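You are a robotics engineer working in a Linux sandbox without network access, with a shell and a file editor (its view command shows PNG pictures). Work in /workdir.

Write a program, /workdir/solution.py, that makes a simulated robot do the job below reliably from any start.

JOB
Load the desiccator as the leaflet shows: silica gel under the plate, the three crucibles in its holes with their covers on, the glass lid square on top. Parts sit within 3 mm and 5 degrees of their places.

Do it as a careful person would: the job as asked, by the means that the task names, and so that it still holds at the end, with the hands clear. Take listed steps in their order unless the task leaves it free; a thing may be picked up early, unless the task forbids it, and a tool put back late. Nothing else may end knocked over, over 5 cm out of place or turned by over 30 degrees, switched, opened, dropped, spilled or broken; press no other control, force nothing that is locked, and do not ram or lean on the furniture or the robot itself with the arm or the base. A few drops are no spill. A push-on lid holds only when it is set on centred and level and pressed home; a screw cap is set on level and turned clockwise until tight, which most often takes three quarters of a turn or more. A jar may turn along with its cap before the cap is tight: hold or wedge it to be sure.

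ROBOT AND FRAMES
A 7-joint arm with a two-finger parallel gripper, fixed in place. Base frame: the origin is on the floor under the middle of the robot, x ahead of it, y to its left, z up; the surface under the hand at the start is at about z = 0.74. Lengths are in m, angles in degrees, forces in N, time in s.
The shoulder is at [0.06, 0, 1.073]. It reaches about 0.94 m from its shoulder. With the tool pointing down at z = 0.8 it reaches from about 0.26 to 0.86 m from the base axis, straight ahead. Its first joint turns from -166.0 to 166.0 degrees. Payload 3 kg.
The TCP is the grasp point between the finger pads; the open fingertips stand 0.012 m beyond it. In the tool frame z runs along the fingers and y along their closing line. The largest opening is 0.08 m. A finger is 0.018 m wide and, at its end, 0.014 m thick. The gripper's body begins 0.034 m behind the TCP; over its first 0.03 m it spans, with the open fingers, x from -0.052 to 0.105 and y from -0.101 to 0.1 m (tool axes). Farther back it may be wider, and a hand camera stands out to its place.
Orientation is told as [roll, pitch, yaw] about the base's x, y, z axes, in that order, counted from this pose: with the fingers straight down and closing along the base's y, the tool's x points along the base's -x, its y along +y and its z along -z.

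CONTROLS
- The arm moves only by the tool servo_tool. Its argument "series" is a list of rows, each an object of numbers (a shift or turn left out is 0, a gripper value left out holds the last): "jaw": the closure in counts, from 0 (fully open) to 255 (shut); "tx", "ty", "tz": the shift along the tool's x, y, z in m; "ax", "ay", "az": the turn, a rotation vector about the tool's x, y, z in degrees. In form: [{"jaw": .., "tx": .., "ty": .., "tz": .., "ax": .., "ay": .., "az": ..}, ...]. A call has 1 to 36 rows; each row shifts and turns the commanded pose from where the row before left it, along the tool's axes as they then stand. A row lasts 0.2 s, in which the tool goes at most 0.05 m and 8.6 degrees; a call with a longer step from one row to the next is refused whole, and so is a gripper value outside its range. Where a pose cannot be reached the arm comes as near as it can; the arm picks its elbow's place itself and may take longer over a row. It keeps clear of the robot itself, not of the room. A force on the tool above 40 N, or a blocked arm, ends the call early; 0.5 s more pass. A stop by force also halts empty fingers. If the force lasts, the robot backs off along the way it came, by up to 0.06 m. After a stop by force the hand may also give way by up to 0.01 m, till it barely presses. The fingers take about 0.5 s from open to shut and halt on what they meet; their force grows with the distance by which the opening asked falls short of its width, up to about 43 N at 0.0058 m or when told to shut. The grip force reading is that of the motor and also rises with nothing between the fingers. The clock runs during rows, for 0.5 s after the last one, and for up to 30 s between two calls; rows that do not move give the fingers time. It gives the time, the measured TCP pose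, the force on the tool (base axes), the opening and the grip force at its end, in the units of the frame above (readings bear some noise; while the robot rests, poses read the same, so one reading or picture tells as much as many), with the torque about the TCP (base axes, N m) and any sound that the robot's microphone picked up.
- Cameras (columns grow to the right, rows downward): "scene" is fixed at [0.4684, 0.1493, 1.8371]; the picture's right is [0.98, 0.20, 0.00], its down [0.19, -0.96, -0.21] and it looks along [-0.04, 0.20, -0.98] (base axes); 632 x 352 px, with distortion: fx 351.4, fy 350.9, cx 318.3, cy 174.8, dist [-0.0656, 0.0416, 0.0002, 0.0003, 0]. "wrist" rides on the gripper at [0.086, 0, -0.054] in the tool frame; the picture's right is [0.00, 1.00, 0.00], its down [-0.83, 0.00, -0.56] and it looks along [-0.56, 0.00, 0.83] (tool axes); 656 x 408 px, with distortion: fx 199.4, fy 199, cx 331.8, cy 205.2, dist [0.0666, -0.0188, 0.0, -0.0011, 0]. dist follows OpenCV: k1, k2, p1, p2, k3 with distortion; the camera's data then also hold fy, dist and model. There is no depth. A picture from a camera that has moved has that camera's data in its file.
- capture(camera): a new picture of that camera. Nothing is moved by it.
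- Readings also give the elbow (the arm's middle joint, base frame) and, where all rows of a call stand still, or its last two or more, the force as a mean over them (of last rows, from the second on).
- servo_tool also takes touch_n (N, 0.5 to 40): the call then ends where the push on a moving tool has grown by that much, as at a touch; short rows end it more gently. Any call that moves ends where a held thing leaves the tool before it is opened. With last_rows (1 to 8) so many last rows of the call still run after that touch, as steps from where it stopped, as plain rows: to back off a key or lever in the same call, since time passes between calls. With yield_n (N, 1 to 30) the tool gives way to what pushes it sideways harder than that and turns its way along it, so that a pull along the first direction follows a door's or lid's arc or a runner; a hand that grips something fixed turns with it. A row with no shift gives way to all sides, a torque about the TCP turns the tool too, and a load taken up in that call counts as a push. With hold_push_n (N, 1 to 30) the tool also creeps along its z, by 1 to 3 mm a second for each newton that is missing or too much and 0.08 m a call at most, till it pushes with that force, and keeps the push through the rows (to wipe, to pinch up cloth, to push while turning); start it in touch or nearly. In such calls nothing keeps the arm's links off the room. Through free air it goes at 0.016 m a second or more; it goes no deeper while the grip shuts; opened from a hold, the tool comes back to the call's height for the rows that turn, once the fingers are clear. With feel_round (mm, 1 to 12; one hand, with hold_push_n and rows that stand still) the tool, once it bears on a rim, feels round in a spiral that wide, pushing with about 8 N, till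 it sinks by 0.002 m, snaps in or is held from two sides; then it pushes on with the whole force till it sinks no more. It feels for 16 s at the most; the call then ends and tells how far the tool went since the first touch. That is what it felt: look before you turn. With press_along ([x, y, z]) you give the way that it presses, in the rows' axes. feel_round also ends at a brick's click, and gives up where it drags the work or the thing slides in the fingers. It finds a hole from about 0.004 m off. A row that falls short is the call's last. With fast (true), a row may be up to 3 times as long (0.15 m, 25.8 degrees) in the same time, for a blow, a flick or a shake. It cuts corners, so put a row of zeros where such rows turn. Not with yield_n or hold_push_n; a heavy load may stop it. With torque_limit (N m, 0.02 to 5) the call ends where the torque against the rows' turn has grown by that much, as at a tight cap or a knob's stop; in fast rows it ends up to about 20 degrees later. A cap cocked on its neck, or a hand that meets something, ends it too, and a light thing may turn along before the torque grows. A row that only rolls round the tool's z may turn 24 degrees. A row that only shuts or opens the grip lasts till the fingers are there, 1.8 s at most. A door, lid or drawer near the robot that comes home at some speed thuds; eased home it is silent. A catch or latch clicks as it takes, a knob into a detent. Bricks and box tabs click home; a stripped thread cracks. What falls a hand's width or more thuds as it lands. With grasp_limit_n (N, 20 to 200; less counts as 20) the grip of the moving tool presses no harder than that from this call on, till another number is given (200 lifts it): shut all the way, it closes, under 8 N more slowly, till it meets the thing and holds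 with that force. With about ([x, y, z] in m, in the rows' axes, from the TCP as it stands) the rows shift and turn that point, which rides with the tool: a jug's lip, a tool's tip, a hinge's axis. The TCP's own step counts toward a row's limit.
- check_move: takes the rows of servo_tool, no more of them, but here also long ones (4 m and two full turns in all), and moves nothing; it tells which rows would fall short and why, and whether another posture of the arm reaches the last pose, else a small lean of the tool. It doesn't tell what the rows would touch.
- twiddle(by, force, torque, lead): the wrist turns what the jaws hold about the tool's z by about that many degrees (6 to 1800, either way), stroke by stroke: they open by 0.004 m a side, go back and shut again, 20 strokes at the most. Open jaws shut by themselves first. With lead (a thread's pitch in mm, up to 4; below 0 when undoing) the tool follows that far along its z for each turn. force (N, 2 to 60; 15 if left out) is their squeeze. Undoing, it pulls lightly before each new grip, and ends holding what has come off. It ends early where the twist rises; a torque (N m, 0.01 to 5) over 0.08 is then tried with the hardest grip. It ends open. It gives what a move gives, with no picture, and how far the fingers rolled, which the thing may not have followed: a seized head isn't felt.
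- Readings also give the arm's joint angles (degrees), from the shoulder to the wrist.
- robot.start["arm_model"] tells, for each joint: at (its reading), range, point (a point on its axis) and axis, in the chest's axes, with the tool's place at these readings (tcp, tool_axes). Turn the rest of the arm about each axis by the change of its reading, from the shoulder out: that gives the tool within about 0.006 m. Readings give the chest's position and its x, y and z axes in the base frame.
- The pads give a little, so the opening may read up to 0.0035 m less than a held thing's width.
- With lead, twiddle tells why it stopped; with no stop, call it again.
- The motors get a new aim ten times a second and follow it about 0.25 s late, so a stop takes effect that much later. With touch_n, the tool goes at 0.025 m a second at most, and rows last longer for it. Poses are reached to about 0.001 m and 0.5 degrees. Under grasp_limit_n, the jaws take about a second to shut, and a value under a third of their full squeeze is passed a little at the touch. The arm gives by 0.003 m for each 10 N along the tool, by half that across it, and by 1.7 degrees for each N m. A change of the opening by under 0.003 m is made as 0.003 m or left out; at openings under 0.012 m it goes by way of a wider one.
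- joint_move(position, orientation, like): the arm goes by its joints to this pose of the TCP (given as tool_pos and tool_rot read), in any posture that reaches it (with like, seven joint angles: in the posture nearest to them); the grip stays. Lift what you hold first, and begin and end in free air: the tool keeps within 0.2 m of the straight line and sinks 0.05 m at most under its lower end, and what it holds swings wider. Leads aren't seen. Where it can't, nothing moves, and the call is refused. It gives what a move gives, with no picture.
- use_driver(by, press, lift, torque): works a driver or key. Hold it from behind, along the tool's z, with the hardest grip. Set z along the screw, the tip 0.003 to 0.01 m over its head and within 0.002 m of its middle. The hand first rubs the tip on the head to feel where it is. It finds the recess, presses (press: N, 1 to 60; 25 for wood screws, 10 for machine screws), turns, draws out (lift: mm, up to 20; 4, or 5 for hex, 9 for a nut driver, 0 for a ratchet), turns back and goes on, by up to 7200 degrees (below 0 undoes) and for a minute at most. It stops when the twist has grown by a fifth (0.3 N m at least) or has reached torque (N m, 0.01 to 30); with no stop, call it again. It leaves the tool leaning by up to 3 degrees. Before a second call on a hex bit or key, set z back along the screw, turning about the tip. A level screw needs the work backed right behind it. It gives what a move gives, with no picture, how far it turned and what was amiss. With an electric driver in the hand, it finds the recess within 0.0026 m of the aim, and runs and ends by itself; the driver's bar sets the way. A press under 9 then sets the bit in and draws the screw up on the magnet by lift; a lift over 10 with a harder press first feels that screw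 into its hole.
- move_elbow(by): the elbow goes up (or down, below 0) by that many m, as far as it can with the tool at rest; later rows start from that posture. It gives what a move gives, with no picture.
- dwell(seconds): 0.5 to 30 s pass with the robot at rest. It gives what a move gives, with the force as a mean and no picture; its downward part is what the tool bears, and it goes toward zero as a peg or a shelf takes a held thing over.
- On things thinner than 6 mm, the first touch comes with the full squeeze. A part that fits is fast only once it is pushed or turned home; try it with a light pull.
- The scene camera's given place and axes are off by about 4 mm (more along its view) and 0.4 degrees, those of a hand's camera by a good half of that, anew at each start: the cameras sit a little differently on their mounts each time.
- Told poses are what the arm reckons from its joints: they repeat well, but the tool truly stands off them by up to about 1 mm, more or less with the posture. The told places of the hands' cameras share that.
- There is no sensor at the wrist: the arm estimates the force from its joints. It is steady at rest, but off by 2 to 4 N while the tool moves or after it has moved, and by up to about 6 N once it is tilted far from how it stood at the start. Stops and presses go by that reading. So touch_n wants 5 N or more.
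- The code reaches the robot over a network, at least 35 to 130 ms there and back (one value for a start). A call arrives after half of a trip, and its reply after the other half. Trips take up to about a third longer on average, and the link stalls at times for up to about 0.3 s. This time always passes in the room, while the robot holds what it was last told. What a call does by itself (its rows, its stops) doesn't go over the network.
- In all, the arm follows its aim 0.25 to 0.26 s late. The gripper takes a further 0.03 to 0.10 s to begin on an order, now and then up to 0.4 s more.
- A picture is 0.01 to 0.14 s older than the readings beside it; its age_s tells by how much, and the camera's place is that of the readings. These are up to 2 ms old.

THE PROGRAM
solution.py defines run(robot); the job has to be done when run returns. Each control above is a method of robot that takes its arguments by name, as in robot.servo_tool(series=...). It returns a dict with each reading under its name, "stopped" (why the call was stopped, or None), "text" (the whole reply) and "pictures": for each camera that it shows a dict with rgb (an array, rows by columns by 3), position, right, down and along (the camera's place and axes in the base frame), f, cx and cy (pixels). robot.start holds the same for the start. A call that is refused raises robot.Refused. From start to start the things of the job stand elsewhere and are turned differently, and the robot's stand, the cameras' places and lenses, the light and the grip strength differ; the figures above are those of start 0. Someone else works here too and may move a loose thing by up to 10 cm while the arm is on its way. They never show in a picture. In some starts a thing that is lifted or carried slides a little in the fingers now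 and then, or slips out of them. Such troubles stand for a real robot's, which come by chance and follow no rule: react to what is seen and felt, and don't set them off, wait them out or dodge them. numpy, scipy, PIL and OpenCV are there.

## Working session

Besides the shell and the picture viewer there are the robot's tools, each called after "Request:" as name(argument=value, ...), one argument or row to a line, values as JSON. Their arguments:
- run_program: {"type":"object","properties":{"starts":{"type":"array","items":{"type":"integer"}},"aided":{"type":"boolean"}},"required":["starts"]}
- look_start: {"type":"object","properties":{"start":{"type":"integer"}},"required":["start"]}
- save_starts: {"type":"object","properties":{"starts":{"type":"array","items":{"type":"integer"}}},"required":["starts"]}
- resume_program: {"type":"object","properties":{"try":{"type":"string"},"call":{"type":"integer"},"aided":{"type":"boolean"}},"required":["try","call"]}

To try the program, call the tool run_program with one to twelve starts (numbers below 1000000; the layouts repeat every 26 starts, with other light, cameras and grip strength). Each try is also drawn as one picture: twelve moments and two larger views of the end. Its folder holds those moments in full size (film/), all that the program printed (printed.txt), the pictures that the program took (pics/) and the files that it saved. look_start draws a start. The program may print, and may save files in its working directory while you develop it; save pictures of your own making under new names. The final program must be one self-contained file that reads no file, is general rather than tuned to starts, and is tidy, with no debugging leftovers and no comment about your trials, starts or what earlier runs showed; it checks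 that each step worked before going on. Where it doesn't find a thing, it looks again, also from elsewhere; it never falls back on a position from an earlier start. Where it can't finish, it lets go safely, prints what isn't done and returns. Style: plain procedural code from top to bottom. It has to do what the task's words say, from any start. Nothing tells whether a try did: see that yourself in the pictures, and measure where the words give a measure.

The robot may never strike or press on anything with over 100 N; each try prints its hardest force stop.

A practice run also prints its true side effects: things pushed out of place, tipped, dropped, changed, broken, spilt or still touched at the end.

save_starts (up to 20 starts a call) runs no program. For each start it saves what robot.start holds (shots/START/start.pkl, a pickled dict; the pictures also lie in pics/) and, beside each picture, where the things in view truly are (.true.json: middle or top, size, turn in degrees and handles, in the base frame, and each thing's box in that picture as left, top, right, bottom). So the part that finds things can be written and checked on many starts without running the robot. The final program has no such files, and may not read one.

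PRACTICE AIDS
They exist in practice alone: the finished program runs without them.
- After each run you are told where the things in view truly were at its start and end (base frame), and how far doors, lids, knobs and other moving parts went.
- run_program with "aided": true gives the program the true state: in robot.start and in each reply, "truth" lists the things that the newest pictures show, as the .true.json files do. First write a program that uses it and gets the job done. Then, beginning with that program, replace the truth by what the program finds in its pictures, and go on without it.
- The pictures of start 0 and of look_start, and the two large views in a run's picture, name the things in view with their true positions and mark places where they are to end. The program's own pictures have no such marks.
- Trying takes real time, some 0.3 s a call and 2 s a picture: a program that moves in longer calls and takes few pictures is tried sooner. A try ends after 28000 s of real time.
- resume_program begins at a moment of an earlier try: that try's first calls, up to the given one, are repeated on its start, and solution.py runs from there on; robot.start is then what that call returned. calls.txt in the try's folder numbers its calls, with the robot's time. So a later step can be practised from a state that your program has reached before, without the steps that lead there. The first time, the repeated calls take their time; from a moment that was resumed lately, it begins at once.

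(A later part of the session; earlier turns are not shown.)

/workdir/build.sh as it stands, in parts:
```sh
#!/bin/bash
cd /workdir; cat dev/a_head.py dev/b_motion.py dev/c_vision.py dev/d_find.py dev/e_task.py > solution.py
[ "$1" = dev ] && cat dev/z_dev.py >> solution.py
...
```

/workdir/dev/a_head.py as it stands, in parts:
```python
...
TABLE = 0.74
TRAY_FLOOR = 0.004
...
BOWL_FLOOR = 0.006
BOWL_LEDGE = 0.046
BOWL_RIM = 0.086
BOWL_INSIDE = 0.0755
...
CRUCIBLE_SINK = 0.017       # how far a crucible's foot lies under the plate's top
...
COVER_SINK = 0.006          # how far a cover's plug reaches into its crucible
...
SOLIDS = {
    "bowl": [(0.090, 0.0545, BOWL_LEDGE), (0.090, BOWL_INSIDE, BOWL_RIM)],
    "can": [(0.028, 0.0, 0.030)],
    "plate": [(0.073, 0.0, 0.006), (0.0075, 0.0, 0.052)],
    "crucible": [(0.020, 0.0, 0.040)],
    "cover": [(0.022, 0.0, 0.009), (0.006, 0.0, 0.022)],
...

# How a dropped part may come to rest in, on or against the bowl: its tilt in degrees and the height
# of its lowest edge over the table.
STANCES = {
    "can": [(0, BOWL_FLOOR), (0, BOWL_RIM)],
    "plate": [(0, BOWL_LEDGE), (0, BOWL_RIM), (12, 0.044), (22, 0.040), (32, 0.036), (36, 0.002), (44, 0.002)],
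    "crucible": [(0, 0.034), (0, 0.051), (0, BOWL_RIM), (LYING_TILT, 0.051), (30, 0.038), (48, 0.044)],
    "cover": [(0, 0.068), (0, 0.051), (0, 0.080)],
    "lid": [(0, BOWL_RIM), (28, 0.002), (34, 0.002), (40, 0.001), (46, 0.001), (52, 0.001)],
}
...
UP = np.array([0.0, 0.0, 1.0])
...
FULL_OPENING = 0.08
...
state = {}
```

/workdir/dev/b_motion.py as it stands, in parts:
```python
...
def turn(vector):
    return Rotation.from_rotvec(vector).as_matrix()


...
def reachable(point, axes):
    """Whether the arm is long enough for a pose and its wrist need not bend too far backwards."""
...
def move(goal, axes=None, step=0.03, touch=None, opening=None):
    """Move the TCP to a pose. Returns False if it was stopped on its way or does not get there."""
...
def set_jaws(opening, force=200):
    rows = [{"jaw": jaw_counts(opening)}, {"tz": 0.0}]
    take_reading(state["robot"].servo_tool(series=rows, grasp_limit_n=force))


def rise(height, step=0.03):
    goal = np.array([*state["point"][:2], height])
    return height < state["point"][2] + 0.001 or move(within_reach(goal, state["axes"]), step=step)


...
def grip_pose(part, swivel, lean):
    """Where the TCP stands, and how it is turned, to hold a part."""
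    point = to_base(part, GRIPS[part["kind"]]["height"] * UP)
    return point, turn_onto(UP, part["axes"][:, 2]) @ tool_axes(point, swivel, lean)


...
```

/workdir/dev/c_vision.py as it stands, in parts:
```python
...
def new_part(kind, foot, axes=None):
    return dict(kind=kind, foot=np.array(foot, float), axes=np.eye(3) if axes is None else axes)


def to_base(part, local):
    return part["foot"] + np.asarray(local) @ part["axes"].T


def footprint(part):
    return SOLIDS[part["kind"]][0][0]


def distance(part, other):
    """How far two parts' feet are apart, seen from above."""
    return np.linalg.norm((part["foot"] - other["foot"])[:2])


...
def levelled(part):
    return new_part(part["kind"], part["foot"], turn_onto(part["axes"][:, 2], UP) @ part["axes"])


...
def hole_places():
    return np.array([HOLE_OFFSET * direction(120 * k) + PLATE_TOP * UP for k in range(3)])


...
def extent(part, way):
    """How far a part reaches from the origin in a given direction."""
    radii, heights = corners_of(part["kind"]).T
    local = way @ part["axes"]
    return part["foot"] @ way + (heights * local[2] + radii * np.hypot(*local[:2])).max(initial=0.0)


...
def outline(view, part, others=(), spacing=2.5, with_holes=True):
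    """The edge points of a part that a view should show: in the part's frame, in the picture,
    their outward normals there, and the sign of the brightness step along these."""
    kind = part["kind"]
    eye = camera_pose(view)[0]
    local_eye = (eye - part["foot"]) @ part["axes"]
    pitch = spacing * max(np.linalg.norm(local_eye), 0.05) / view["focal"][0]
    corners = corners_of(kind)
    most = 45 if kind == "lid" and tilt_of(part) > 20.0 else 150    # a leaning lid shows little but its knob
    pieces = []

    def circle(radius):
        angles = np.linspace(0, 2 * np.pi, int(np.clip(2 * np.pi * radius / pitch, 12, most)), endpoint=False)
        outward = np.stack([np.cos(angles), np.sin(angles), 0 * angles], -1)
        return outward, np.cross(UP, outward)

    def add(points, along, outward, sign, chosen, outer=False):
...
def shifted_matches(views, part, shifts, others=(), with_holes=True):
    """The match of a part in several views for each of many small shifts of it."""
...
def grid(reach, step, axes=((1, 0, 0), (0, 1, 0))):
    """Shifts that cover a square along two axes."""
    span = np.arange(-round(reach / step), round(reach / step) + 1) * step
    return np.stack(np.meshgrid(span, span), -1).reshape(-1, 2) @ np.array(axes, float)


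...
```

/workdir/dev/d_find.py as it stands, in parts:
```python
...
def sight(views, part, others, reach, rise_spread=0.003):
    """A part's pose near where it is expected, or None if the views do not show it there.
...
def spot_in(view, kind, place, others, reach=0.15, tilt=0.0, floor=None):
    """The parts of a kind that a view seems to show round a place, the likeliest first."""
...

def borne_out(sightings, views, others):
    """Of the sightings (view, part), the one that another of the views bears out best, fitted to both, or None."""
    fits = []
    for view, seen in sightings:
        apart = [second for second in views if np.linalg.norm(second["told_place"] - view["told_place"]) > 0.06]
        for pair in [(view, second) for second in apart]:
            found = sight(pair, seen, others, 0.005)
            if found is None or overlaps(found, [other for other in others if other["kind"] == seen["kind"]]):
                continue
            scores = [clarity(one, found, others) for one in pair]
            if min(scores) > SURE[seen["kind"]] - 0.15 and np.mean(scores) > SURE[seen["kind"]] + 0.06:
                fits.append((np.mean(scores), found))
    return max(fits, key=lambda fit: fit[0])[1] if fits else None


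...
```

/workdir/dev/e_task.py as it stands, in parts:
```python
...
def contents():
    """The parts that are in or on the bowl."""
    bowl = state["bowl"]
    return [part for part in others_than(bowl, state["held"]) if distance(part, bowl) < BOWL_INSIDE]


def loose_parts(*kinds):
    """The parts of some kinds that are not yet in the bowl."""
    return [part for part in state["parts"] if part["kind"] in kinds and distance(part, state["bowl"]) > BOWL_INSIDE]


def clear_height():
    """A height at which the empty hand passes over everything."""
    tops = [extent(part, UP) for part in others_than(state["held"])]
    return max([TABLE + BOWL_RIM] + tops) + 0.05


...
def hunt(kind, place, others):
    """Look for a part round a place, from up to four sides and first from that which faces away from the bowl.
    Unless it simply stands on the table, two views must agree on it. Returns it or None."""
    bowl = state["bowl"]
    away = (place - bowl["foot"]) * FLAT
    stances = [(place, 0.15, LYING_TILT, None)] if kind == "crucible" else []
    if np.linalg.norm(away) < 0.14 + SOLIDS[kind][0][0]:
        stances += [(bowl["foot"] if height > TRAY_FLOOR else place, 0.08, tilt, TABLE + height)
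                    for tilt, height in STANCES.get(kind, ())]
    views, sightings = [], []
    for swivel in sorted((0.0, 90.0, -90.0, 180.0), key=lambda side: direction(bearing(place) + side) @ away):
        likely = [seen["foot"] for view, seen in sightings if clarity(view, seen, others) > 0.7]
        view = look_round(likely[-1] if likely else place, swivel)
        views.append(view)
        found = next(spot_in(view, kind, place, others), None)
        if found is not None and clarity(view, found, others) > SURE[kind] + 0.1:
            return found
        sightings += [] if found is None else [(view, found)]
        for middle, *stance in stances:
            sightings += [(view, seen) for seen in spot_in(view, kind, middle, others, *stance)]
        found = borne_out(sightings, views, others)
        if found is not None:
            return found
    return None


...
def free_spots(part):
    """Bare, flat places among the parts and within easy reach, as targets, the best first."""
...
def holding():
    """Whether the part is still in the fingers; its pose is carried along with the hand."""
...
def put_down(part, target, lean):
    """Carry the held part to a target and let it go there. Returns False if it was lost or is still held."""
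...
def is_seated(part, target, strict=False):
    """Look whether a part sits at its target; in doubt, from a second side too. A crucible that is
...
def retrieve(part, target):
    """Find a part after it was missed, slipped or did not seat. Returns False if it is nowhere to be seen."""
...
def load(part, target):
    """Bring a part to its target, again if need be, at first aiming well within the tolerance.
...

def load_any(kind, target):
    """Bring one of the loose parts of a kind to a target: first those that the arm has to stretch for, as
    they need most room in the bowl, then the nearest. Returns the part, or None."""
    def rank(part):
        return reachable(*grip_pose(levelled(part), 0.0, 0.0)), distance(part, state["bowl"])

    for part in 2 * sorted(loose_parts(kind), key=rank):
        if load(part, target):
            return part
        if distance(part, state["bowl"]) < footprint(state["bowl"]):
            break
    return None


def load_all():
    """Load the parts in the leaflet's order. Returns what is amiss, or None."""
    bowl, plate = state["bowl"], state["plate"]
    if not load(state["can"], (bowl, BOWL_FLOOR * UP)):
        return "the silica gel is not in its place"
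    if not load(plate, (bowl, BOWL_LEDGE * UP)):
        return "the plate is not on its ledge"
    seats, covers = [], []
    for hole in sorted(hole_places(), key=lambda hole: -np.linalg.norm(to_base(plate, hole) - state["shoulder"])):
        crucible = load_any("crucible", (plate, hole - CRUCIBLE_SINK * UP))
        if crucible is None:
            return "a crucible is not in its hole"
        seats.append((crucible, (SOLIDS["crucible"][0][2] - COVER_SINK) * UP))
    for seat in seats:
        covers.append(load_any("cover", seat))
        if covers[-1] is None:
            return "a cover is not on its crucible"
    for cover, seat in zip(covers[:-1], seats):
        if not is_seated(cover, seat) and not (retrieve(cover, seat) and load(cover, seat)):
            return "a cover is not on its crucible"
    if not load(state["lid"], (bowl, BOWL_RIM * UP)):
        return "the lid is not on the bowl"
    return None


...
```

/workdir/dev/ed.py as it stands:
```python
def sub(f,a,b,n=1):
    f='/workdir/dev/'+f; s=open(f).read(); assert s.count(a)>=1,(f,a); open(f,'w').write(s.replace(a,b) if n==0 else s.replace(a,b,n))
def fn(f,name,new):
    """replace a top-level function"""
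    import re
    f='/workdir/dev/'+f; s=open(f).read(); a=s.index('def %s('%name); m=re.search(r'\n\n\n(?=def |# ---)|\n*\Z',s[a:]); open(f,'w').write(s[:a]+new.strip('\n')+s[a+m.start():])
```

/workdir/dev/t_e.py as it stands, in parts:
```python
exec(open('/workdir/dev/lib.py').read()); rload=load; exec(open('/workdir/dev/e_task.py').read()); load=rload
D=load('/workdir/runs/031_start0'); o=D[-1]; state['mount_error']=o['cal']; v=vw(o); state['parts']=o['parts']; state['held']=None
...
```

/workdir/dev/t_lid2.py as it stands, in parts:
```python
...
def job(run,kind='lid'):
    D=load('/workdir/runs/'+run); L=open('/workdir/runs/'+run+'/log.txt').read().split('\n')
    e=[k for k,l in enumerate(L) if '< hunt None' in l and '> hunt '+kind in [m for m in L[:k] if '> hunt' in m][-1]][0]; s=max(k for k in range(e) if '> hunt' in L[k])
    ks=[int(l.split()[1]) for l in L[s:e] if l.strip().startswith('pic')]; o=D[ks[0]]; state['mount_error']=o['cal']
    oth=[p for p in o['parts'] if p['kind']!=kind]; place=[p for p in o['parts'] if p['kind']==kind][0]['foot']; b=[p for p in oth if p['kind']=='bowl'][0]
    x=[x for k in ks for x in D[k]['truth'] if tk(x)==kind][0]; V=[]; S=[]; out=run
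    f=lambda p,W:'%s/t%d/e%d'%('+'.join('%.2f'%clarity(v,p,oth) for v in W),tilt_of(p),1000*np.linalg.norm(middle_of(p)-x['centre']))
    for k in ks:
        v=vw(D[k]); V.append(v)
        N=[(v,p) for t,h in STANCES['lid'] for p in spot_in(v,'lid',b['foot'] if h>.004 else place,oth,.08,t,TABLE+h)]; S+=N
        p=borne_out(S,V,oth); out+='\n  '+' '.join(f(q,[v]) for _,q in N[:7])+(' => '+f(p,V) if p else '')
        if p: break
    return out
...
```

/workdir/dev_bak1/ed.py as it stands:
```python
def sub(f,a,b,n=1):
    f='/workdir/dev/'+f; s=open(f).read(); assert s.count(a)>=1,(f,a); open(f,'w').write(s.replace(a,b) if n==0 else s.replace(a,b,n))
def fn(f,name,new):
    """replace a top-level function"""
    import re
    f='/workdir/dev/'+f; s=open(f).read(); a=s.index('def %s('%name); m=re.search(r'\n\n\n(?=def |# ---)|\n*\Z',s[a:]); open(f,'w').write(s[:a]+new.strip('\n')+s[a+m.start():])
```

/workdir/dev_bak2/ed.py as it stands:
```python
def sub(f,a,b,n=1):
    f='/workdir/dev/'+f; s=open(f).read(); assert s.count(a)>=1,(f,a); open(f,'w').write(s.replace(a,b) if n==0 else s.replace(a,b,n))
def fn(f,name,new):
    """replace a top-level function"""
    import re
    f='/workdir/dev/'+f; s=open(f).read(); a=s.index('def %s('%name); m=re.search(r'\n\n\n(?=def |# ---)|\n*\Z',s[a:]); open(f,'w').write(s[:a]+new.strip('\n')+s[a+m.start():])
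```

```bash
cd /workdir; cat > /tmp/p.py <<'E'
exec(open('/workdir/dev/ed.py').read())
sub('a_head.py','''[(0, BOWL_RIM), (28, 0.002), (34, 0.002), (40, 0.001), (46, 0.001), (52, 0.001)]''','''[(0, BOWL_RIM)]''')
sub('a_head.py',''', (32, 0.036), (36, 0.002), (44, 0.002)]''',''', (32, 0.036)]''')
sub('a_head.py','''in, on or against the bowl''','''in or on the bowl''')
sub('d_find.py','''def borne_out(''','''def spot_leaning(view, kind, bowl, others):
    """The plate or the lid, where a view seems to show it leaning against the bowl's flange."""
    trials = []
    for outward in map(direction, range(0, 360, 6)):
        shifts = grid(0.025, 0.0025, (outward, 0.4 * np.cross(UP, outward)))
        for tilt in np.radians(np.arange(27, 60, 3)):
            axes = turn(np.cross(UP, outward) * tilt)
            edge = bowl["foot"] + (footprint(bowl) + BOWL_RIM / np.tan(tilt) - 0.018) * outward + 0.002 * UP
            foot = edge - SOLIDS[kind][0][0] * axes @ outward
            scores = shifted_matches([view], new_part(kind, foot, axes), shifts, with_holes=False)
            trials.append((scores.max(), new_part(kind, foot + shifts[np.argmax(scores)], axes)))
    best = sorted(trials, key=lambda trial: -trial[0])[:6]
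    return [found for found in (sight([view], part, others, 0.003) for _, part in best) if found is not None]


def borne_out(''')
sub('e_task.py','''    if np.linalg.norm(away) < 0.14 + SOLIDS[kind][0][0]:
        stances += [(bowl["foot"] if height > TRAY_FLOOR else place, 0.08, tilt, TABLE + height)
                    for tilt, height in STANCES.get(kind, ())]
''','''    if np.linalg.norm(away) < 0.16:
        stances += [(bowl["foot"], 0.08, tilt, TABLE + height) for tilt, height in STANCES.get(kind, ())]
''')
sub('e_task.py','''        found = borne_out(sightings, views, others)
''','''        if kind in ("plate", "lid"):
            sightings += [(view, seen) for seen in spot_leaning(view, kind, bowl, others)]
        found = borne_out(sightings, views, others)
''')
s=open('/workdir/dev/t_lid2.py').read()
s=s.replace("for p in spot_in(v,'lid',b['foot'] if h>.004 else place,oth,.08,t,TABLE+h)]","for p in spot_in(v,'lid',b['foot'],oth,.08,t,TABLE+h)]+[(v,p) for p in spot_leaning(v,kind,b,oth)]").replace("N[:7]","N[:4]").replace("out+='\\n  '","out+=' | '")
open('/workdir/dev/t_lid2.py','w').write(s)
E
python3 /tmp/p.py; export OMP_NUM_THREADS=1 OPENBLAS_NUM_THREADS=1; R="032_start2 033_start1 033_start6 033_start8 034_start21 034_start11"; python3 dev/t_lid2.py $R; sed -i 's/most = 45 if/most = 24 if/' dev/c_vision.py; python3 dev/t_lid2.py $R
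```

```text
032_start2 | 0.71/t27/e0 0.71/t27/e0 0.37/t39/e313 | 0.61/t27/e1 0.61/t27/e1 => 0.70+0.60/t27/e0
033_start1 | 0.37/t55/e189 0.32/t42/e261 0.31/t54/e187 | 0.51/t40/e0 0.50/t40/e0 0.47/t40/e0 0.48/t39/e0 => 0.43+0.51/t40/e0
033_start6 | 0.40/t0/e135 0.26/t42/e239 0.35/t37/e262 0.28/t38/e251 | 0.54/t35/e1 0.54/t35/e1 => 0.49+0.50/t35/e1
033_start8 | 0.33/t56/e150 0.36/t52/e211 | 0.49/t51/e0 0.37/t52/e0 0.47/t51/e0 => 0.43+0.49/t51/e0
034_start21 | 0.42/t37/e1 0.32/t48/e268 0.32/t48/e267 0.39/t37/e2 | 0.48/t36/e0 0.38/t37/e1 0.50/t36/e0 0.51/t36/e0 => 0.46+0.53/t36/e0
034_start11 | 0.45/t45/e0 | 0.36/t57/e236 0.33/t57/e235 0.41/t44/e0 |  | 0.50/t56/e6 0.44/t55/e9
032_start2 | 0.73/t27/e0 0.74/t27/e0 | 0.64/t27/e1 0.63/t27/e1 => 0.71+0.64/t27/e0
033_start1 | 0.31/t41/e267 0.42/t40/e1 0.36/t42/e261 0.39/t54/e186 | 0.53/t39/e0 0.50/t40/e0 0.53/t41/e0 0.53/t41/e0 => 0.45+0.51/t40/e0
033_start6 | 0.40/t0/e135 0.36/t42/e240 0.48/t40/e4 0.35/t28/e291 | 0.56/t36/e1 0.56/t36/e1 => 0.56+0.52/t35/e1
033_start8 | 0.28/t56/e155 0.37/t58/e148 | 0.57/t58/e3 0.40/t53/e1 0.53/t51/e0 => 0.46+0.53/t51/e0
034_start21 | 0.43/t38/e3 0.46/t36/e1 | 0.50/t36/e0 0.52/t37/e1 0.49/t35/e0 0.40/t55/e12 => 0.48+0.54/t36/e0
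034_start11 | 0.51/t45/e0 0.37/t54/e235 | 0.39/t58/e237 0.44/t45/e0 => 0.50+0.43/t45/e0
```

```bash
cd /workdir; grep -h "raise_elbow" runs/03[234]*/log.txt | cut -c1-170 | head -5; grep -c "raise_elbow" runs/03[234]*/log.txt | grep -v ":0"; cat > /tmp/p.py <<'E'
exec(open('/workdir/dev/ed.py').read())
fn('e_task.py','load_any','''def load_any(kind, target):
    """Bring one of the loose parts of a kind to a target: first those that the arm has to stretch for, as
    they need most room in the bowl, then the nearest. Returns the part, or None."""
    def rank(part):
        return reachable(*grip_pose(levelled(part), 0.0, 0.0)), distance(part, state["bowl"])

    for part in 2 * sorted(loose_parts(kind), key=rank):
        if load(part, target):
            return part
        if distance(part, state["bowl"]) < BOWL_INSIDE:
            break
    return None


def load_set(kind, targets):
    """Bring a part of a kind to each target, then check that the later ones have not upset the earlier.
    Returns the parts, or None."""
    parts = []
    for target in targets:
        parts.append(load_any(kind, target))
        if parts[-1] is None:
            return None
    for part, target in zip(parts[:-1], targets):
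        if not is_seated(part, target) and not (retrieve(part, target) and load(part, target)):
            return None
    return parts
''')
fn('e_task.py','load_all','''def load_all():
    """Load the parts in the leaflet's order. Returns what is amiss, or None."""
    bowl, plate = state["bowl"], state["plate"]
    if not load(state["can"], (bowl, BOWL_FLOOR * UP)):
        return "the silica gel is not in its place"
    if not load(plate, (bowl, BOWL_LEDGE * UP)):
        return "the plate is not on its ledge"
    holes = sorted(hole_places(), key=lambda hole: -np.linalg.norm(to_base(plate, hole) - state["shoulder"]))
    crucibles = load_set("crucible", [(plate, hole - CRUCIBLE_SINK * UP) for hole in holes])
    if crucibles is None:
        return "a crucible is not in its hole"
    mouth = (SOLIDS["crucible"][0][2] - COVER_SINK) * UP
    if load_set("cover", [(crucible, mouth) for crucible in crucibles]) is None:
        return "a cover is not on its crucible"
    if not load(state["lid"], (bowl, BOWL_RIM * UP)):
        return "the lid is not on the bowl"
    return None
''')
fn('e_task.py','let_go','''def open_and_rise(opening):
    """Let go of what is in the hand, where it is, and lift the hand clear."""
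    holding()
    state["held"] = None
    set_jaws(max(state["width"], opening))
    rise(clear_height(), step=0.015)


def set_down_here():
    """Lower the held part, if any, until it rests on something, and let it go."""
    if holding():
        move(state["point"] - (-extent(state["held"], -UP) - TABLE + 0.003) * UP, step=0.004, touch=6.0)
    open_and_rise(min(state["width"] + 0.012, FULL_OPENING))


def let_go(part, source, lean):
    """Set a part that is still in the hand back on the table, and lift the open hand clear."""
    for spot in [source] + free_spots(part)[:3] if holding() else ():
        if holding() and put_down(part, spot, lean):
            break
    set_down_here()
''')
E
sed -n '/^def right_fallen/,/^def hand_pose_for/p' dev/e_task.py
```

```text
   raise_elbow [107.7, 12.9, -67.2, 135.0, 18.0, 41.7, -12.8] t: 178.1
    raise_elbow [42.5, 15.3, -38.1, 120.5, 12.6, 48.1, 81.3] t: 194.5
 raise_elbow [61.7, 20.7, 16.1, 127.8, -10.5, 33.0, -172.6] t: 43.6
 raise_elbow [34.9, 26.8, 28.6, 120.8, -20.6, 37.3, -165.9] t: 41.3
runs/033_start6/log.txt:1
runs/034_start11/log.txt:1
runs/034_start14/log.txt:1
runs/034_start21/log.txt:1
def right_fallen(part):
    """One go at standing a fallen crucible up, or at bringing it where that can be done.
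    Returns False if there is no way to."""
    survey(0.0)
    plan = plan_righting(part)
    if plan is None:
        return False
    opening, (point, axes), (goal, goal_axes) = plan
    travel(point + 0.05 * UP, axes, clear_height(), opening)
    found = sight([look()], part, others_than(part), 0.006)
    shift = np.zeros(3)
    if found is not None and angle_between(found, part) < 15.0:
        shift = (middle_of(found) - middle_of(part)) * FLAT
        part["foot"] = part["foot"] + shift
    move(point + shift, axes, step=0.005, touch=7.0)
    if state["point"][2] < point[2] + 0.005:
        note_hold(part)
        set_jaws(0.0, GRIPS["crucible"]["force"])
        state.update(held=part, hold_widths=(0.018, 0.054))
    if holding() and move(within_reach(state["point"] + 0.01 * UP - 0.03 * axes[:, 2], axes), step=0.015) and holding():
        if travel(goal + 0.02 * UP, goal_axes, CARRY_HEIGHT + 0.045) and holding():
            move(goal - 0.003 * UP, step=0.003, touch=6.0)
    if holding():
        move(state["point"] * FLAT + (goal[2] - 0.003) * UP, step=0.003, touch=6.0)
    holding()
    state["held"] = None
    set_jaws(opening)
    rise(clear_height(), step=0.015)
    return True


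def hand_pose_for(place, swivel, lean):
```

```bash
cd /workdir; ls; cat /tmp/p.py; cat build.sh; wc -l dev/*.py
```

```text
__pycache__
build.sh
dev
dev_bak1
dev_bak2
lg.sh
pics
res.sh
runs
shots
solution.py
start0
view
exec(open('/workdir/dev/ed.py').read())
fn('e_task.py','load_any','''def load_any(kind, target):
    """Bring one of the loose parts of a kind to a target: first those that the arm has to stretch for, as
    they need most room in the bowl, then the nearest. Returns the part, or None."""
    def rank(part):
        return reachable(*grip_pose(levelled(part), 0.0, 0.0)), distance(part, state["bowl"])

    for part in 2 * sorted(loose_parts(kind), key=rank):
        if load(part, target):
            return part
        if distance(part, state["bowl"]) < BOWL_INSIDE:
            break
    return None


def load_set(kind, targets):
    """Bring a part of a kind to each target, then check that the later ones have not upset the earlier.
    Returns the parts, or None."""
    parts = []
    for target in targets:
        parts.append(load_any(kind, target))
        if parts[-1] is None:
            return None
    for part, target in zip(parts[:-1], targets):
        if not is_seated(part, target) and not (retrieve(part, target) and load(part, target)):
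            return None
    return parts
''')
fn('e_task.py','load_all','''def load_all():
    """Load the parts in the leaflet's order. Returns what is amiss, or None."""
    bowl, plate = state["bowl"], state["plate"]
    if not load(state["can"], (bowl, BOWL_FLOOR * UP)):
        return "the silica gel is not in its place"
    if not load(plate, (bowl, BOWL_LEDGE * UP)):
        return "the plate is not on its ledge"
    holes = sorted(hole_places(), key=lambda hole: -np.linalg.norm(to_base(plate, hole) - state["shoulder"]))
    crucibles = load_set("crucible", [(plate, hole - CRUCIBLE_SINK * UP) for hole in holes])
    if crucibles is None:
        return "a crucible is not in its hole"
    mouth = (SOLIDS["crucible"][0][2] - COVER_SINK) * UP
    if load_set("cover", [(crucible, mouth) for crucible in crucibles]) is None:
        return "a cover is not on its crucible"
    if not load(state["lid"], (bowl, BOWL_RIM * UP)):
        return "the lid is not on the bowl"
    return None
''')
fn('e_task.py','let_go','''def open_and_rise(opening):
    """Let go of what is in the hand, where it is, and lift the hand clear."""
    holding()
    state["held"] = None
    set_jaws(max(state["width"], opening))
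    rise(clear_height(), step=0.015)


def set_down_here():
    """Lower the held part, if any, until it rests on something, and let it go."""
    if holding():
        move(state["point"] - (-extent(state["held"], -UP) - TABLE + 0.003) * UP, step=0.004, touch=6.0)
    open_and_rise(min(state["width"] + 0.012, FULL_OPENING))


def let_go(part, source, lean):
    """Set a part that is still in the hand back on the table, and lift the open hand clear."""
    for spot in [source] + free_spots(part)[:3] if holding() else ():
        if holding() and put_down(part, spot, lean):
            break
    set_down_here()
''')
#!/bin/bash
cd /workdir; cat dev/a_head.py dev/b_motion.py dev/c_vision.py dev/d_find.py dev/e_task.py > solution.py
[ "$1" = dev ] && cat dev/z_dev.py >> solution.py
[ -n "$2" ] && sed "s/=KINDS/='$2'.split(',')/" dev/y_chaos.py >> solution.py
python3 -m py_compile solution.py; python3 -m pyflakes solution.py 2>/dev/null; wc -l solution.py
    97 dev/a_head.py
    90 dev/aid1.py
   211 dev/b_motion.py
   344 dev/c_vision.py
   174 dev/d_find.py
    30 dev/e1.py
    27 dev/e2.py
     9 dev/e3.py
     8 dev/e4.py
   767 dev/e_task.py
     6 dev/ed.py
    44 dev/lib.py
    30 dev/m1.py
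    28 dev/m2.py
    30 dev/mot.py
    11 dev/moved.py
     9 dev/sheet.py
    16 dev/slips.py
    22 dev/t_bias.py
    23 dev/t_bo.py
    15 dev/t_cal.py
    18 dev/t_conf.py
    25 dev/t_dest.py
    36 dev/t_dim.py
    15 dev/t_drift.py
    10 dev/t_e.py
    13 dev/t_f.py
    19 dev/t_far.py
    11 dev/t_g.py
    22 dev/t_held.py
     6 dev/t_j.py
    20 dev/t_k.py
    13 dev/t_lid.py
    16 dev/t_lid2.py
    19 dev/t_lie.py
    13 dev/t_lie2.py
    25 dev/t_loc.py
    24 dev/t_odd.py
     9 dev/t_p.py
    13 dev/t_set.py
    12 dev/t_sh.py
    13 dev/t_sh2.py
    10 dev/t_sur.py
    28 dev/t_tilt.py
    21 dev/t_two.py
     9 dev/t_z.py
    18 dev/v.py
     9 dev/v2.py
    30 dev/vis0.py
    15 dev/w_resume.py
    26 dev/x_drop.py
    10 dev/x_rep.py
    30 dev/x_seat.py
    26 dev/x_slip.py
    12 dev/y_chaos.py
    72 dev/z_dev.py
  2659 total
```

```bash
cd /workdir; cat dev/a_head.py dev/b_motion.py
```

```text
"""Load a desiccator: silica gel can, plate, three crucibles, their covers, glass lid."""
import cv2
import numpy as np
from scipy.optimize import least_squares
from scipy.spatial.transform import Rotation

# ---------------------------------------------------------------- dimensions (m)
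# A part's frame has its origin in the middle of its foot, with z along its axis.

TABLE = 0.74
TRAY_FLOOR = 0.004
TRAY_RIM = 0.010
BOWL_FLOOR = 0.006
BOWL_LEDGE = 0.046
BOWL_RIM = 0.086
BOWL_INSIDE = 0.0755
PLATE_TOP = 0.005
HOLE_RADIUS = 0.0146
HOLE_OFFSET = 0.039
CRUCIBLE_SINK = 0.017       # how far a crucible's foot lies under the plate's top
CRUCIBLE_PIVOT = 0.0205     # the height over its foot about which it rocks in its hole
LYING_TILT = 76.4           # of the axis of a crucible that lies on its side, in degrees
COVER_SINK = 0.006          # how far a cover's plug reaches into its crucible

# Upright tubes (outer radius, inner radius, top) that enclose each part.
SOLIDS = {
    "bowl": [(0.090, 0.0545, BOWL_LEDGE), (0.090, BOWL_INSIDE, BOWL_RIM)],
    "can": [(0.028, 0.0, 0.030)],
    "plate": [(0.073, 0.0, 0.006), (0.0075, 0.0, 0.052)],
    "crucible": [(0.020, 0.0, 0.040)],
    "cover": [(0.022, 0.0, 0.009), (0.006, 0.0, 0.022)],
    "lid": [(0.090, 0.0, 0.007), (0.078, 0.0, 0.025), (0.058, 0.0, 0.042), (0.035, 0.0, 0.050),
            (0.017, 0.0, 0.078)],
}
# Balls (height on the axis, radius) that enclose a crucible whichever way it lies.
FALLEN_CRUCIBLE = [(0.006, 0.013), (0.019, 0.016), (0.034, 0.021)]

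# Profiles as corners (radius, height) in mm, from the foot outwards, up and back in. With each
# corner: the sign of the brightness step going outwards (0: either, None: not used) where its circle
# is an outline, where it is a crease, and along the outline of the wall that leads to the next corner.
PROFILES = {
    "can": [(27.6, 0.8, -1, None, -1), (27.6, 29.7, -1, None, None)],
    "plate": [(72.9, 0, None, None, None), (72.9, 4.7, -1, None, None), (7, 4.7, None, 1, 0),
              (7, 50.5, None, None, None), (6, 51.5, 0, None, None)],
    "crucible": [(10.2, 0, 0, None, 0), (19.9, 40, -1, -1, None), (17.7, 40, 1, 1, None),
                 (8, 3, None, None, None)],
    "cover": [(15, 0, None, None, None), (16, 5.9, None, None, None), (21.4, 5.9, -1, None, None),
              (21.9, 8.2, -1, None, None), (5.9, 8.8, None, None, 0), (6.1, 21.2, None, None, None),
              (5.5, 22.1, 0, -1, None)],
    "bowl": [(89.3, 78, None, None, None), (89.3, 86, 0, 0, None), (76.4, 86, 1, 1, None),
             (74.4, 46, None, None, None)],
    "lid": [(89.6, 0, 0, None, None), (89.6, 6.1, 0, None, None), (79.5, 6.1, None, 0, None),
            (11, 50, None, None, None), (11, 58, None, None, None), (16.8, 62, 0, None, 0),
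            (16.8, 74, 0, 0, None), (12.9, 78, 0, 0, None)],
}
GLASS = ("bowl", "lid")
PORCELAIN = ("crucible", "cover")
COUNTS = {"plate": 1, "bowl": 1, "lid": 1, "can": 1, "crucible": 3, "cover": 3}

# The match of its outline with a picture from which a part counts as seen.
SURE = {"plate": 0.6, "bowl": 0.5, "lid": 0.38, "can": 0.55, "crucible": 0.55, "cover": 0.56}
# The least swing of a part in the fingers that the camera tells from none, in degrees.
SWING_SEEN = {"plate": 2.5, "lid": 2.5, "can": 1.5, "crucible": 2.0, "cover": 9.0}

# How a dropped part may come to rest in or on the bowl: its tilt in degrees and the height
# of its lowest edge over the table.
STANCES = {
    "can": [(0, BOWL_FLOOR), (0, BOWL_RIM)],
    "plate": [(0, BOWL_LEDGE), (0, BOWL_RIM), (12, 0.044), (22, 0.040), (32, 0.036)],
    "crucible": [(0, 0.034), (0, 0.051), (0, BOWL_RIM), (LYING_TILT, 0.051), (30, 0.038), (48, 0.044)],
    "cover": [(0, 0.068), (0, 0.051), (0, 0.080)],
    "lid": [(0, BOWL_RIM)],
}

# Height of the TCP over the part's foot, width there, opening to come with, to let go with, squeeze.
GRIPS = {
    "can": dict(height=0.034, width=0.055, opening=0.078, release=0.066, force=20),
    "plate": dict(height=0.044, width=0.014, opening=0.050, release=0.035, force=200),
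    "crucible": dict(height=0.042, width=0.039, opening=0.054, release=0.047, force=25),
    "cover": dict(height=0.0235, width=0.012, opening=0.034, release=0.022, force=25),
    "lid": dict(height=0.071, width=0.034, opening=0.070, release=0.055, force=200),
}
CARRY_HEIGHT = TABLE + 0.115    # of a carried part's foot
LEANS = (0, 5, -5, 10, -10, 15, -15, -20, -25, -30, -35, -40, -45)
RIGHTING_LEANS = range(-55, 40, 5)

UP = np.array([0.0, 0.0, 1.0])
FLAT = np.array([1.0, 1.0, 0.0])
TOOL_DOWN = np.diag([-1.0, 1.0, -1.0])
FULL_OPENING = 0.08
ARM_SPAN = 0.7165           # usable distance from the shoulder to the wrist
UPPER_ARM, FOREARM, FOREARM_KINK = 0.3266, 0.3928, 12.1
WRIST_BACK, WRIST_ASIDE = 0.207, 0.088
LINE_OF_SIGHT = np.linspace(0.45, 1.0, 8)[:, None] * [0.086, 0.0, -0.054]     # of the camera, in the tool frame
SWIVEL_RANGE = (-105.0, 195.0)

state = {}

# ---------------------------------------------------------------- moving the arm

def turn(vector):
    return Rotation.from_rotvec(vector).as_matrix()


def turn_onto(first, second):
    """The least turn that takes one unit vector to another."""
    normal = np.cross(first, second)
    sine = np.linalg.norm(normal)
    return turn(normal / max(sine, 1e-9) * np.arctan2(sine, first @ second))


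def direction(degrees):
    return np.array([np.cos(np.radians(degrees)), np.sin(np.radians(degrees)), 0.0])


def bearing(point):
    """Direction from the shoulder to a point, in degrees."""
    offset = np.asarray(point)[:2] - state["shoulder"][:2]
    return np.degrees(np.arctan2(offset[1], offset[0]))


def tool_axes(point, swivel=0.0, lean=0.0):
    """Tool axes at a point. With swivel 0 the camera is on the robot's side of the fingers;
    with a positive lean the fingers point away from the camera's side."""
    angles = [0.0, -lean, bearing(point) + swivel]
    return Rotation.from_euler("xyz", angles, degrees=True).as_matrix() @ TOOL_DOWN


def swivel_of(point, axes):
    heading = np.degrees(np.arctan2(axes[1, 1], axes[0, 1])) - 90.0
    return (heading - bearing(point) + 135.0) % 360.0 - 135.0


def wrist_place(point, axes):
    """Where the wrist is, seen from the shoulder, for a pose of the tool."""
    along = axes[:, 2]
    flange = point - WRIST_BACK * along - state["shoulder"]
    aside = flange - (flange @ along) * along
    return flange - WRIST_ASIDE * aside / np.linalg.norm(aside)


def reachable(point, axes):
    """Whether the arm is long enough for a pose and its wrist need not bend too far backwards."""
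    wrist = wrist_place(point, axes)
    span = np.linalg.norm(wrist)
    if not 0.25 < span < ARM_SPAN:
        return False
    outward = direction(bearing(state["shoulder"] + wrist))
    at_wrist = np.arccos((FOREARM ** 2 + span ** 2 - UPPER_ARM ** 2) / (2 * FOREARM * span))
    forearm_slope = np.degrees(np.arcsin(wrist[2] / span) - at_wrist) - FOREARM_KINK
    tool_slope = np.degrees(np.arctan2(axes[:, 2] @ outward, -axes[2, 2])) - 90.0
    sideways = abs(axes[:, 2] @ np.cross(UP, outward))
    return forearm_slope - tool_slope > (-18.0 if sideways < 0.15 else 10.0)


def within_reach(point, axes):
    """The point, drawn in towards the robot where the arm would be too short for it."""
    point = np.array(point, float)
    for _ in range(60):
        if np.linalg.norm(wrist_place(point, axes)) < ARM_SPAN:
            break
        point -= 0.002 * direction(bearing(point))
    return point


def take_reading(reply):
    state["reply"] = reply
    state["point"] = np.array(reply["tool_pos"], float)
    state["axes"] = Rotation.from_euler("xyz", reply["tool_rot"], degrees=True).as_matrix() @ TOOL_DOWN
    state["width"] = reply["grip_width"]


def rows_to(goal, goal_axes, step):
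    """Rows along a straight line as far as the arm's reach allows; the wrist swivels the way that
    its last joint can."""
    start, start_axes = state["point"], state["axes"]
    first, last = swivel_of(start, start_axes), swivel_of(goal, goal_axes)
    sweep = np.radians(last - first + bearing(goal) - bearing(start))
    rest = Rotation.from_matrix(start_axes.T @ turn(-sweep * UP) @ goal_axes).as_rotvec()
    angle = np.degrees(np.hypot(sweep, np.linalg.norm(rest)))
    count = int(np.ceil(max(np.linalg.norm(goal - start) / step, angle / 7.0, 1e-6)))
    rows, point, axes = [], start, start_axes
    for share in np.arange(1, count + 1) / count:
        next_axes = turn(sweep * share * UP) @ start_axes @ turn(rest * share)
        next_point = start + share * (goal - start)
        if angle > 10.0 and share < 1.0:
            next_point = within_reach(next_point, next_axes)
        shift = axes.T @ (next_point - point)
        shift *= min(1.0, 0.049 / max(np.linalg.norm(shift), 1e-9))
        angles = np.degrees(Rotation.from_matrix(axes.T @ next_axes).as_rotvec())
        rows.append(dict(zip(("tx", "ty", "tz", "ax", "ay", "az"), map(float, [*shift, *angles]))))
        point, axes = point + axes @ shift, next_axes
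    return rows


def move(goal, axes=None, step=0.03, touch=None, opening=None):
    """Move the TCP to a pose. Returns False if it was stopped on its way or does not get there."""
    goal = np.asarray(goal, float)
    axes = state["axes"] if axes is None else axes
    options = {} if touch is None else {"touch_n": touch}
    for _ in range(4):
        rows = rows_to(goal, axes, step)[:35] + [{"tz": 0.0}]
        if opening is not None:
            rows[0]["jaw"] = jaw_counts(opening)
        take_reading(state["robot"].servo_tool(series=rows, **options))
        if state["reply"]["stopped"]:
            return False
        if np.linalg.norm(goal - state["point"]) < 0.004 and np.trace(axes.T @ state["axes"]) > 2.998:
            return True
    return False


def jaw_counts(opening):
    return int(round(255 * (1.0 - np.clip(opening / FULL_OPENING, 0.0, 1.0))))


def set_jaws(opening, force=200):
    rows = [{"jaw": jaw_counts(opening)}, {"tz": 0.0}]
    take_reading(state["robot"].servo_tool(series=rows, grasp_limit_n=force))


def rise(height, step=0.03):
    goal = np.array([*state["point"][:2], height])
    return height < state["point"][2] + 0.001 or move(within_reach(goal, state["axes"]), step=step)


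def raise_elbow():
    """Bring the elbow back up if it has swung far to one side. Returns whether it had."""
    aside = np.cross(UP, direction(bearing(state["point"])))
    swung = abs((state["reply"]["elbow"] - state["shoulder"]) @ aside) > 0.16
    if swung:
        take_reading(state["robot"].move_elbow(by=0.3))
    return swung


def travel(goal, axes, height, opening=None):
    """Go up to a clear height, across, and down to the goal. Returns False if stopped on the way."""
    over = within_reach([*goal[:2], max(height, goal[2])], axes)
    done = rise(height) and move(over, axes, opening=opening)
    return done and (over[2] < goal[2] + 0.001 or move(within_reach(goal, axes), axes))


# ---------------------------------------------------------------- choosing a grip

def box_points(xs, ys, zs):
    spans = [np.linspace(a, b, 2 + int(abs(b - a) / 0.008)) for a, b in (xs, ys, zs)]
    return np.stack(np.meshgrid(*spans), -1).reshape(-1, 3)


def hand_points(opening):
    """Points that fill the fingers, the hand's body and its camera, in the tool frame."""
    half = opening / 2
    boxes = [((-0.021, 0.021), (-0.102, 0.102), (-0.040, -0.034)),
             ((-0.030, 0.030), (-0.102, 0.102), (-0.064, -0.060)),
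             ((-0.052, -0.045), (-0.022, 0.022), (-0.052, -0.044)),
             ((0.070, 0.105), (-0.022, 0.022), (-0.060, -0.050))]
    boxes += [((x, x), (-0.04, 0.04), (-0.20, -0.10)) for x in (-0.055, 0.055)]
    for side in (-1, 1):
        boxes.append(((-0.009, 0.009), (side * half, side * (half + 0.014)), (-0.006, 0.012)))
        boxes.append(((-0.010, 0.010), (side * half, side * (half + 0.020)), (-0.020, -0.014)))
        boxes.append(((-0.010, 0.010), (side * half, side * (half + 0.026)), (-0.034, -0.028)))
    return np.vstack([box_points(*box) for box in boxes])


def tubes_of(part):
    """Upright tubes (axis, outer radius, inner radius, height of the top) that enclose a part as it lies."""
    if has_fallen(part):
        balls = [(to_base(part, height * UP), radius) for height, radius in FALLEN_CRUCIBLE]
        return [(middle, radius, 0.0, middle[2] + radius) for middle, radius in balls]
    return [(part["foot"], outer, inner, part["foot"][2] + top) for outer, inner, top in SOLIDS[part["kind"]]]


def clearance(points, others):
    """Least distance from points to the table and to the other parts."""
    least = points[:, 2].min() - TABLE - TRAY_RIM + 0.004
    for other in others:
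        for middle, outer, inner, top in tubes_of(other):
            apart = np.hypot(points[:, 0] - middle[0], points[:, 1] - middle[1])
            aside = np.maximum(apart - outer, inner - apart)
            least = min(least, np.hypot(np.maximum(aside, 0), np.maximum(points[:, 2] - top, 0)).min())
    return least


def room_at(point, axes, hand, others):
    """The clearance of the hand in a pose; none if the arm cannot take that pose."""
    return clearance(point + hand @ axes.T, others) if reachable(point, axes) else 0.0


def grip_pose(part, swivel, lean):
    """Where the TCP stands, and how it is turned, to hold a part."""
    point = to_base(part, GRIPS[part["kind"]]["height"] * UP)
    return point, turn_onto(UP, part["axes"][:, 2]) @ tool_axes(point, swivel, lean)


def best_swivel(part, lean, opening, others, blocked=()):
    """The best (cost, swivel) at which the hand can stand round a part, or None."""
    hand = hand_points(opening)
    others = [other for other in others if distance(other, part) < 0.3]
    choices = []
    for swivel in np.arange(SWIVEL_RANGE[0], SWIVEL_RANGE[1] + 1, 7.5):
        point, axes = grip_pose(part, swivel, lean)
        gap = room_at(point, axes, hand, others)
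        if gap > 0.002:
            cost = abs(swivel - (0.0 if lean >= 0 else 180.0)) / 60.0
            cost += 2.0 * (clearance(point + LINE_OF_SIGHT @ axes.T, others) < 0.002)
            cost += 3.0 * sum(abs(swivel - bad) < 20.0 for bad in blocked)
            choices.append((cost + 0.03 / min(gap, 0.015) - 2.0, swivel))
    return min(choices, default=None)
```

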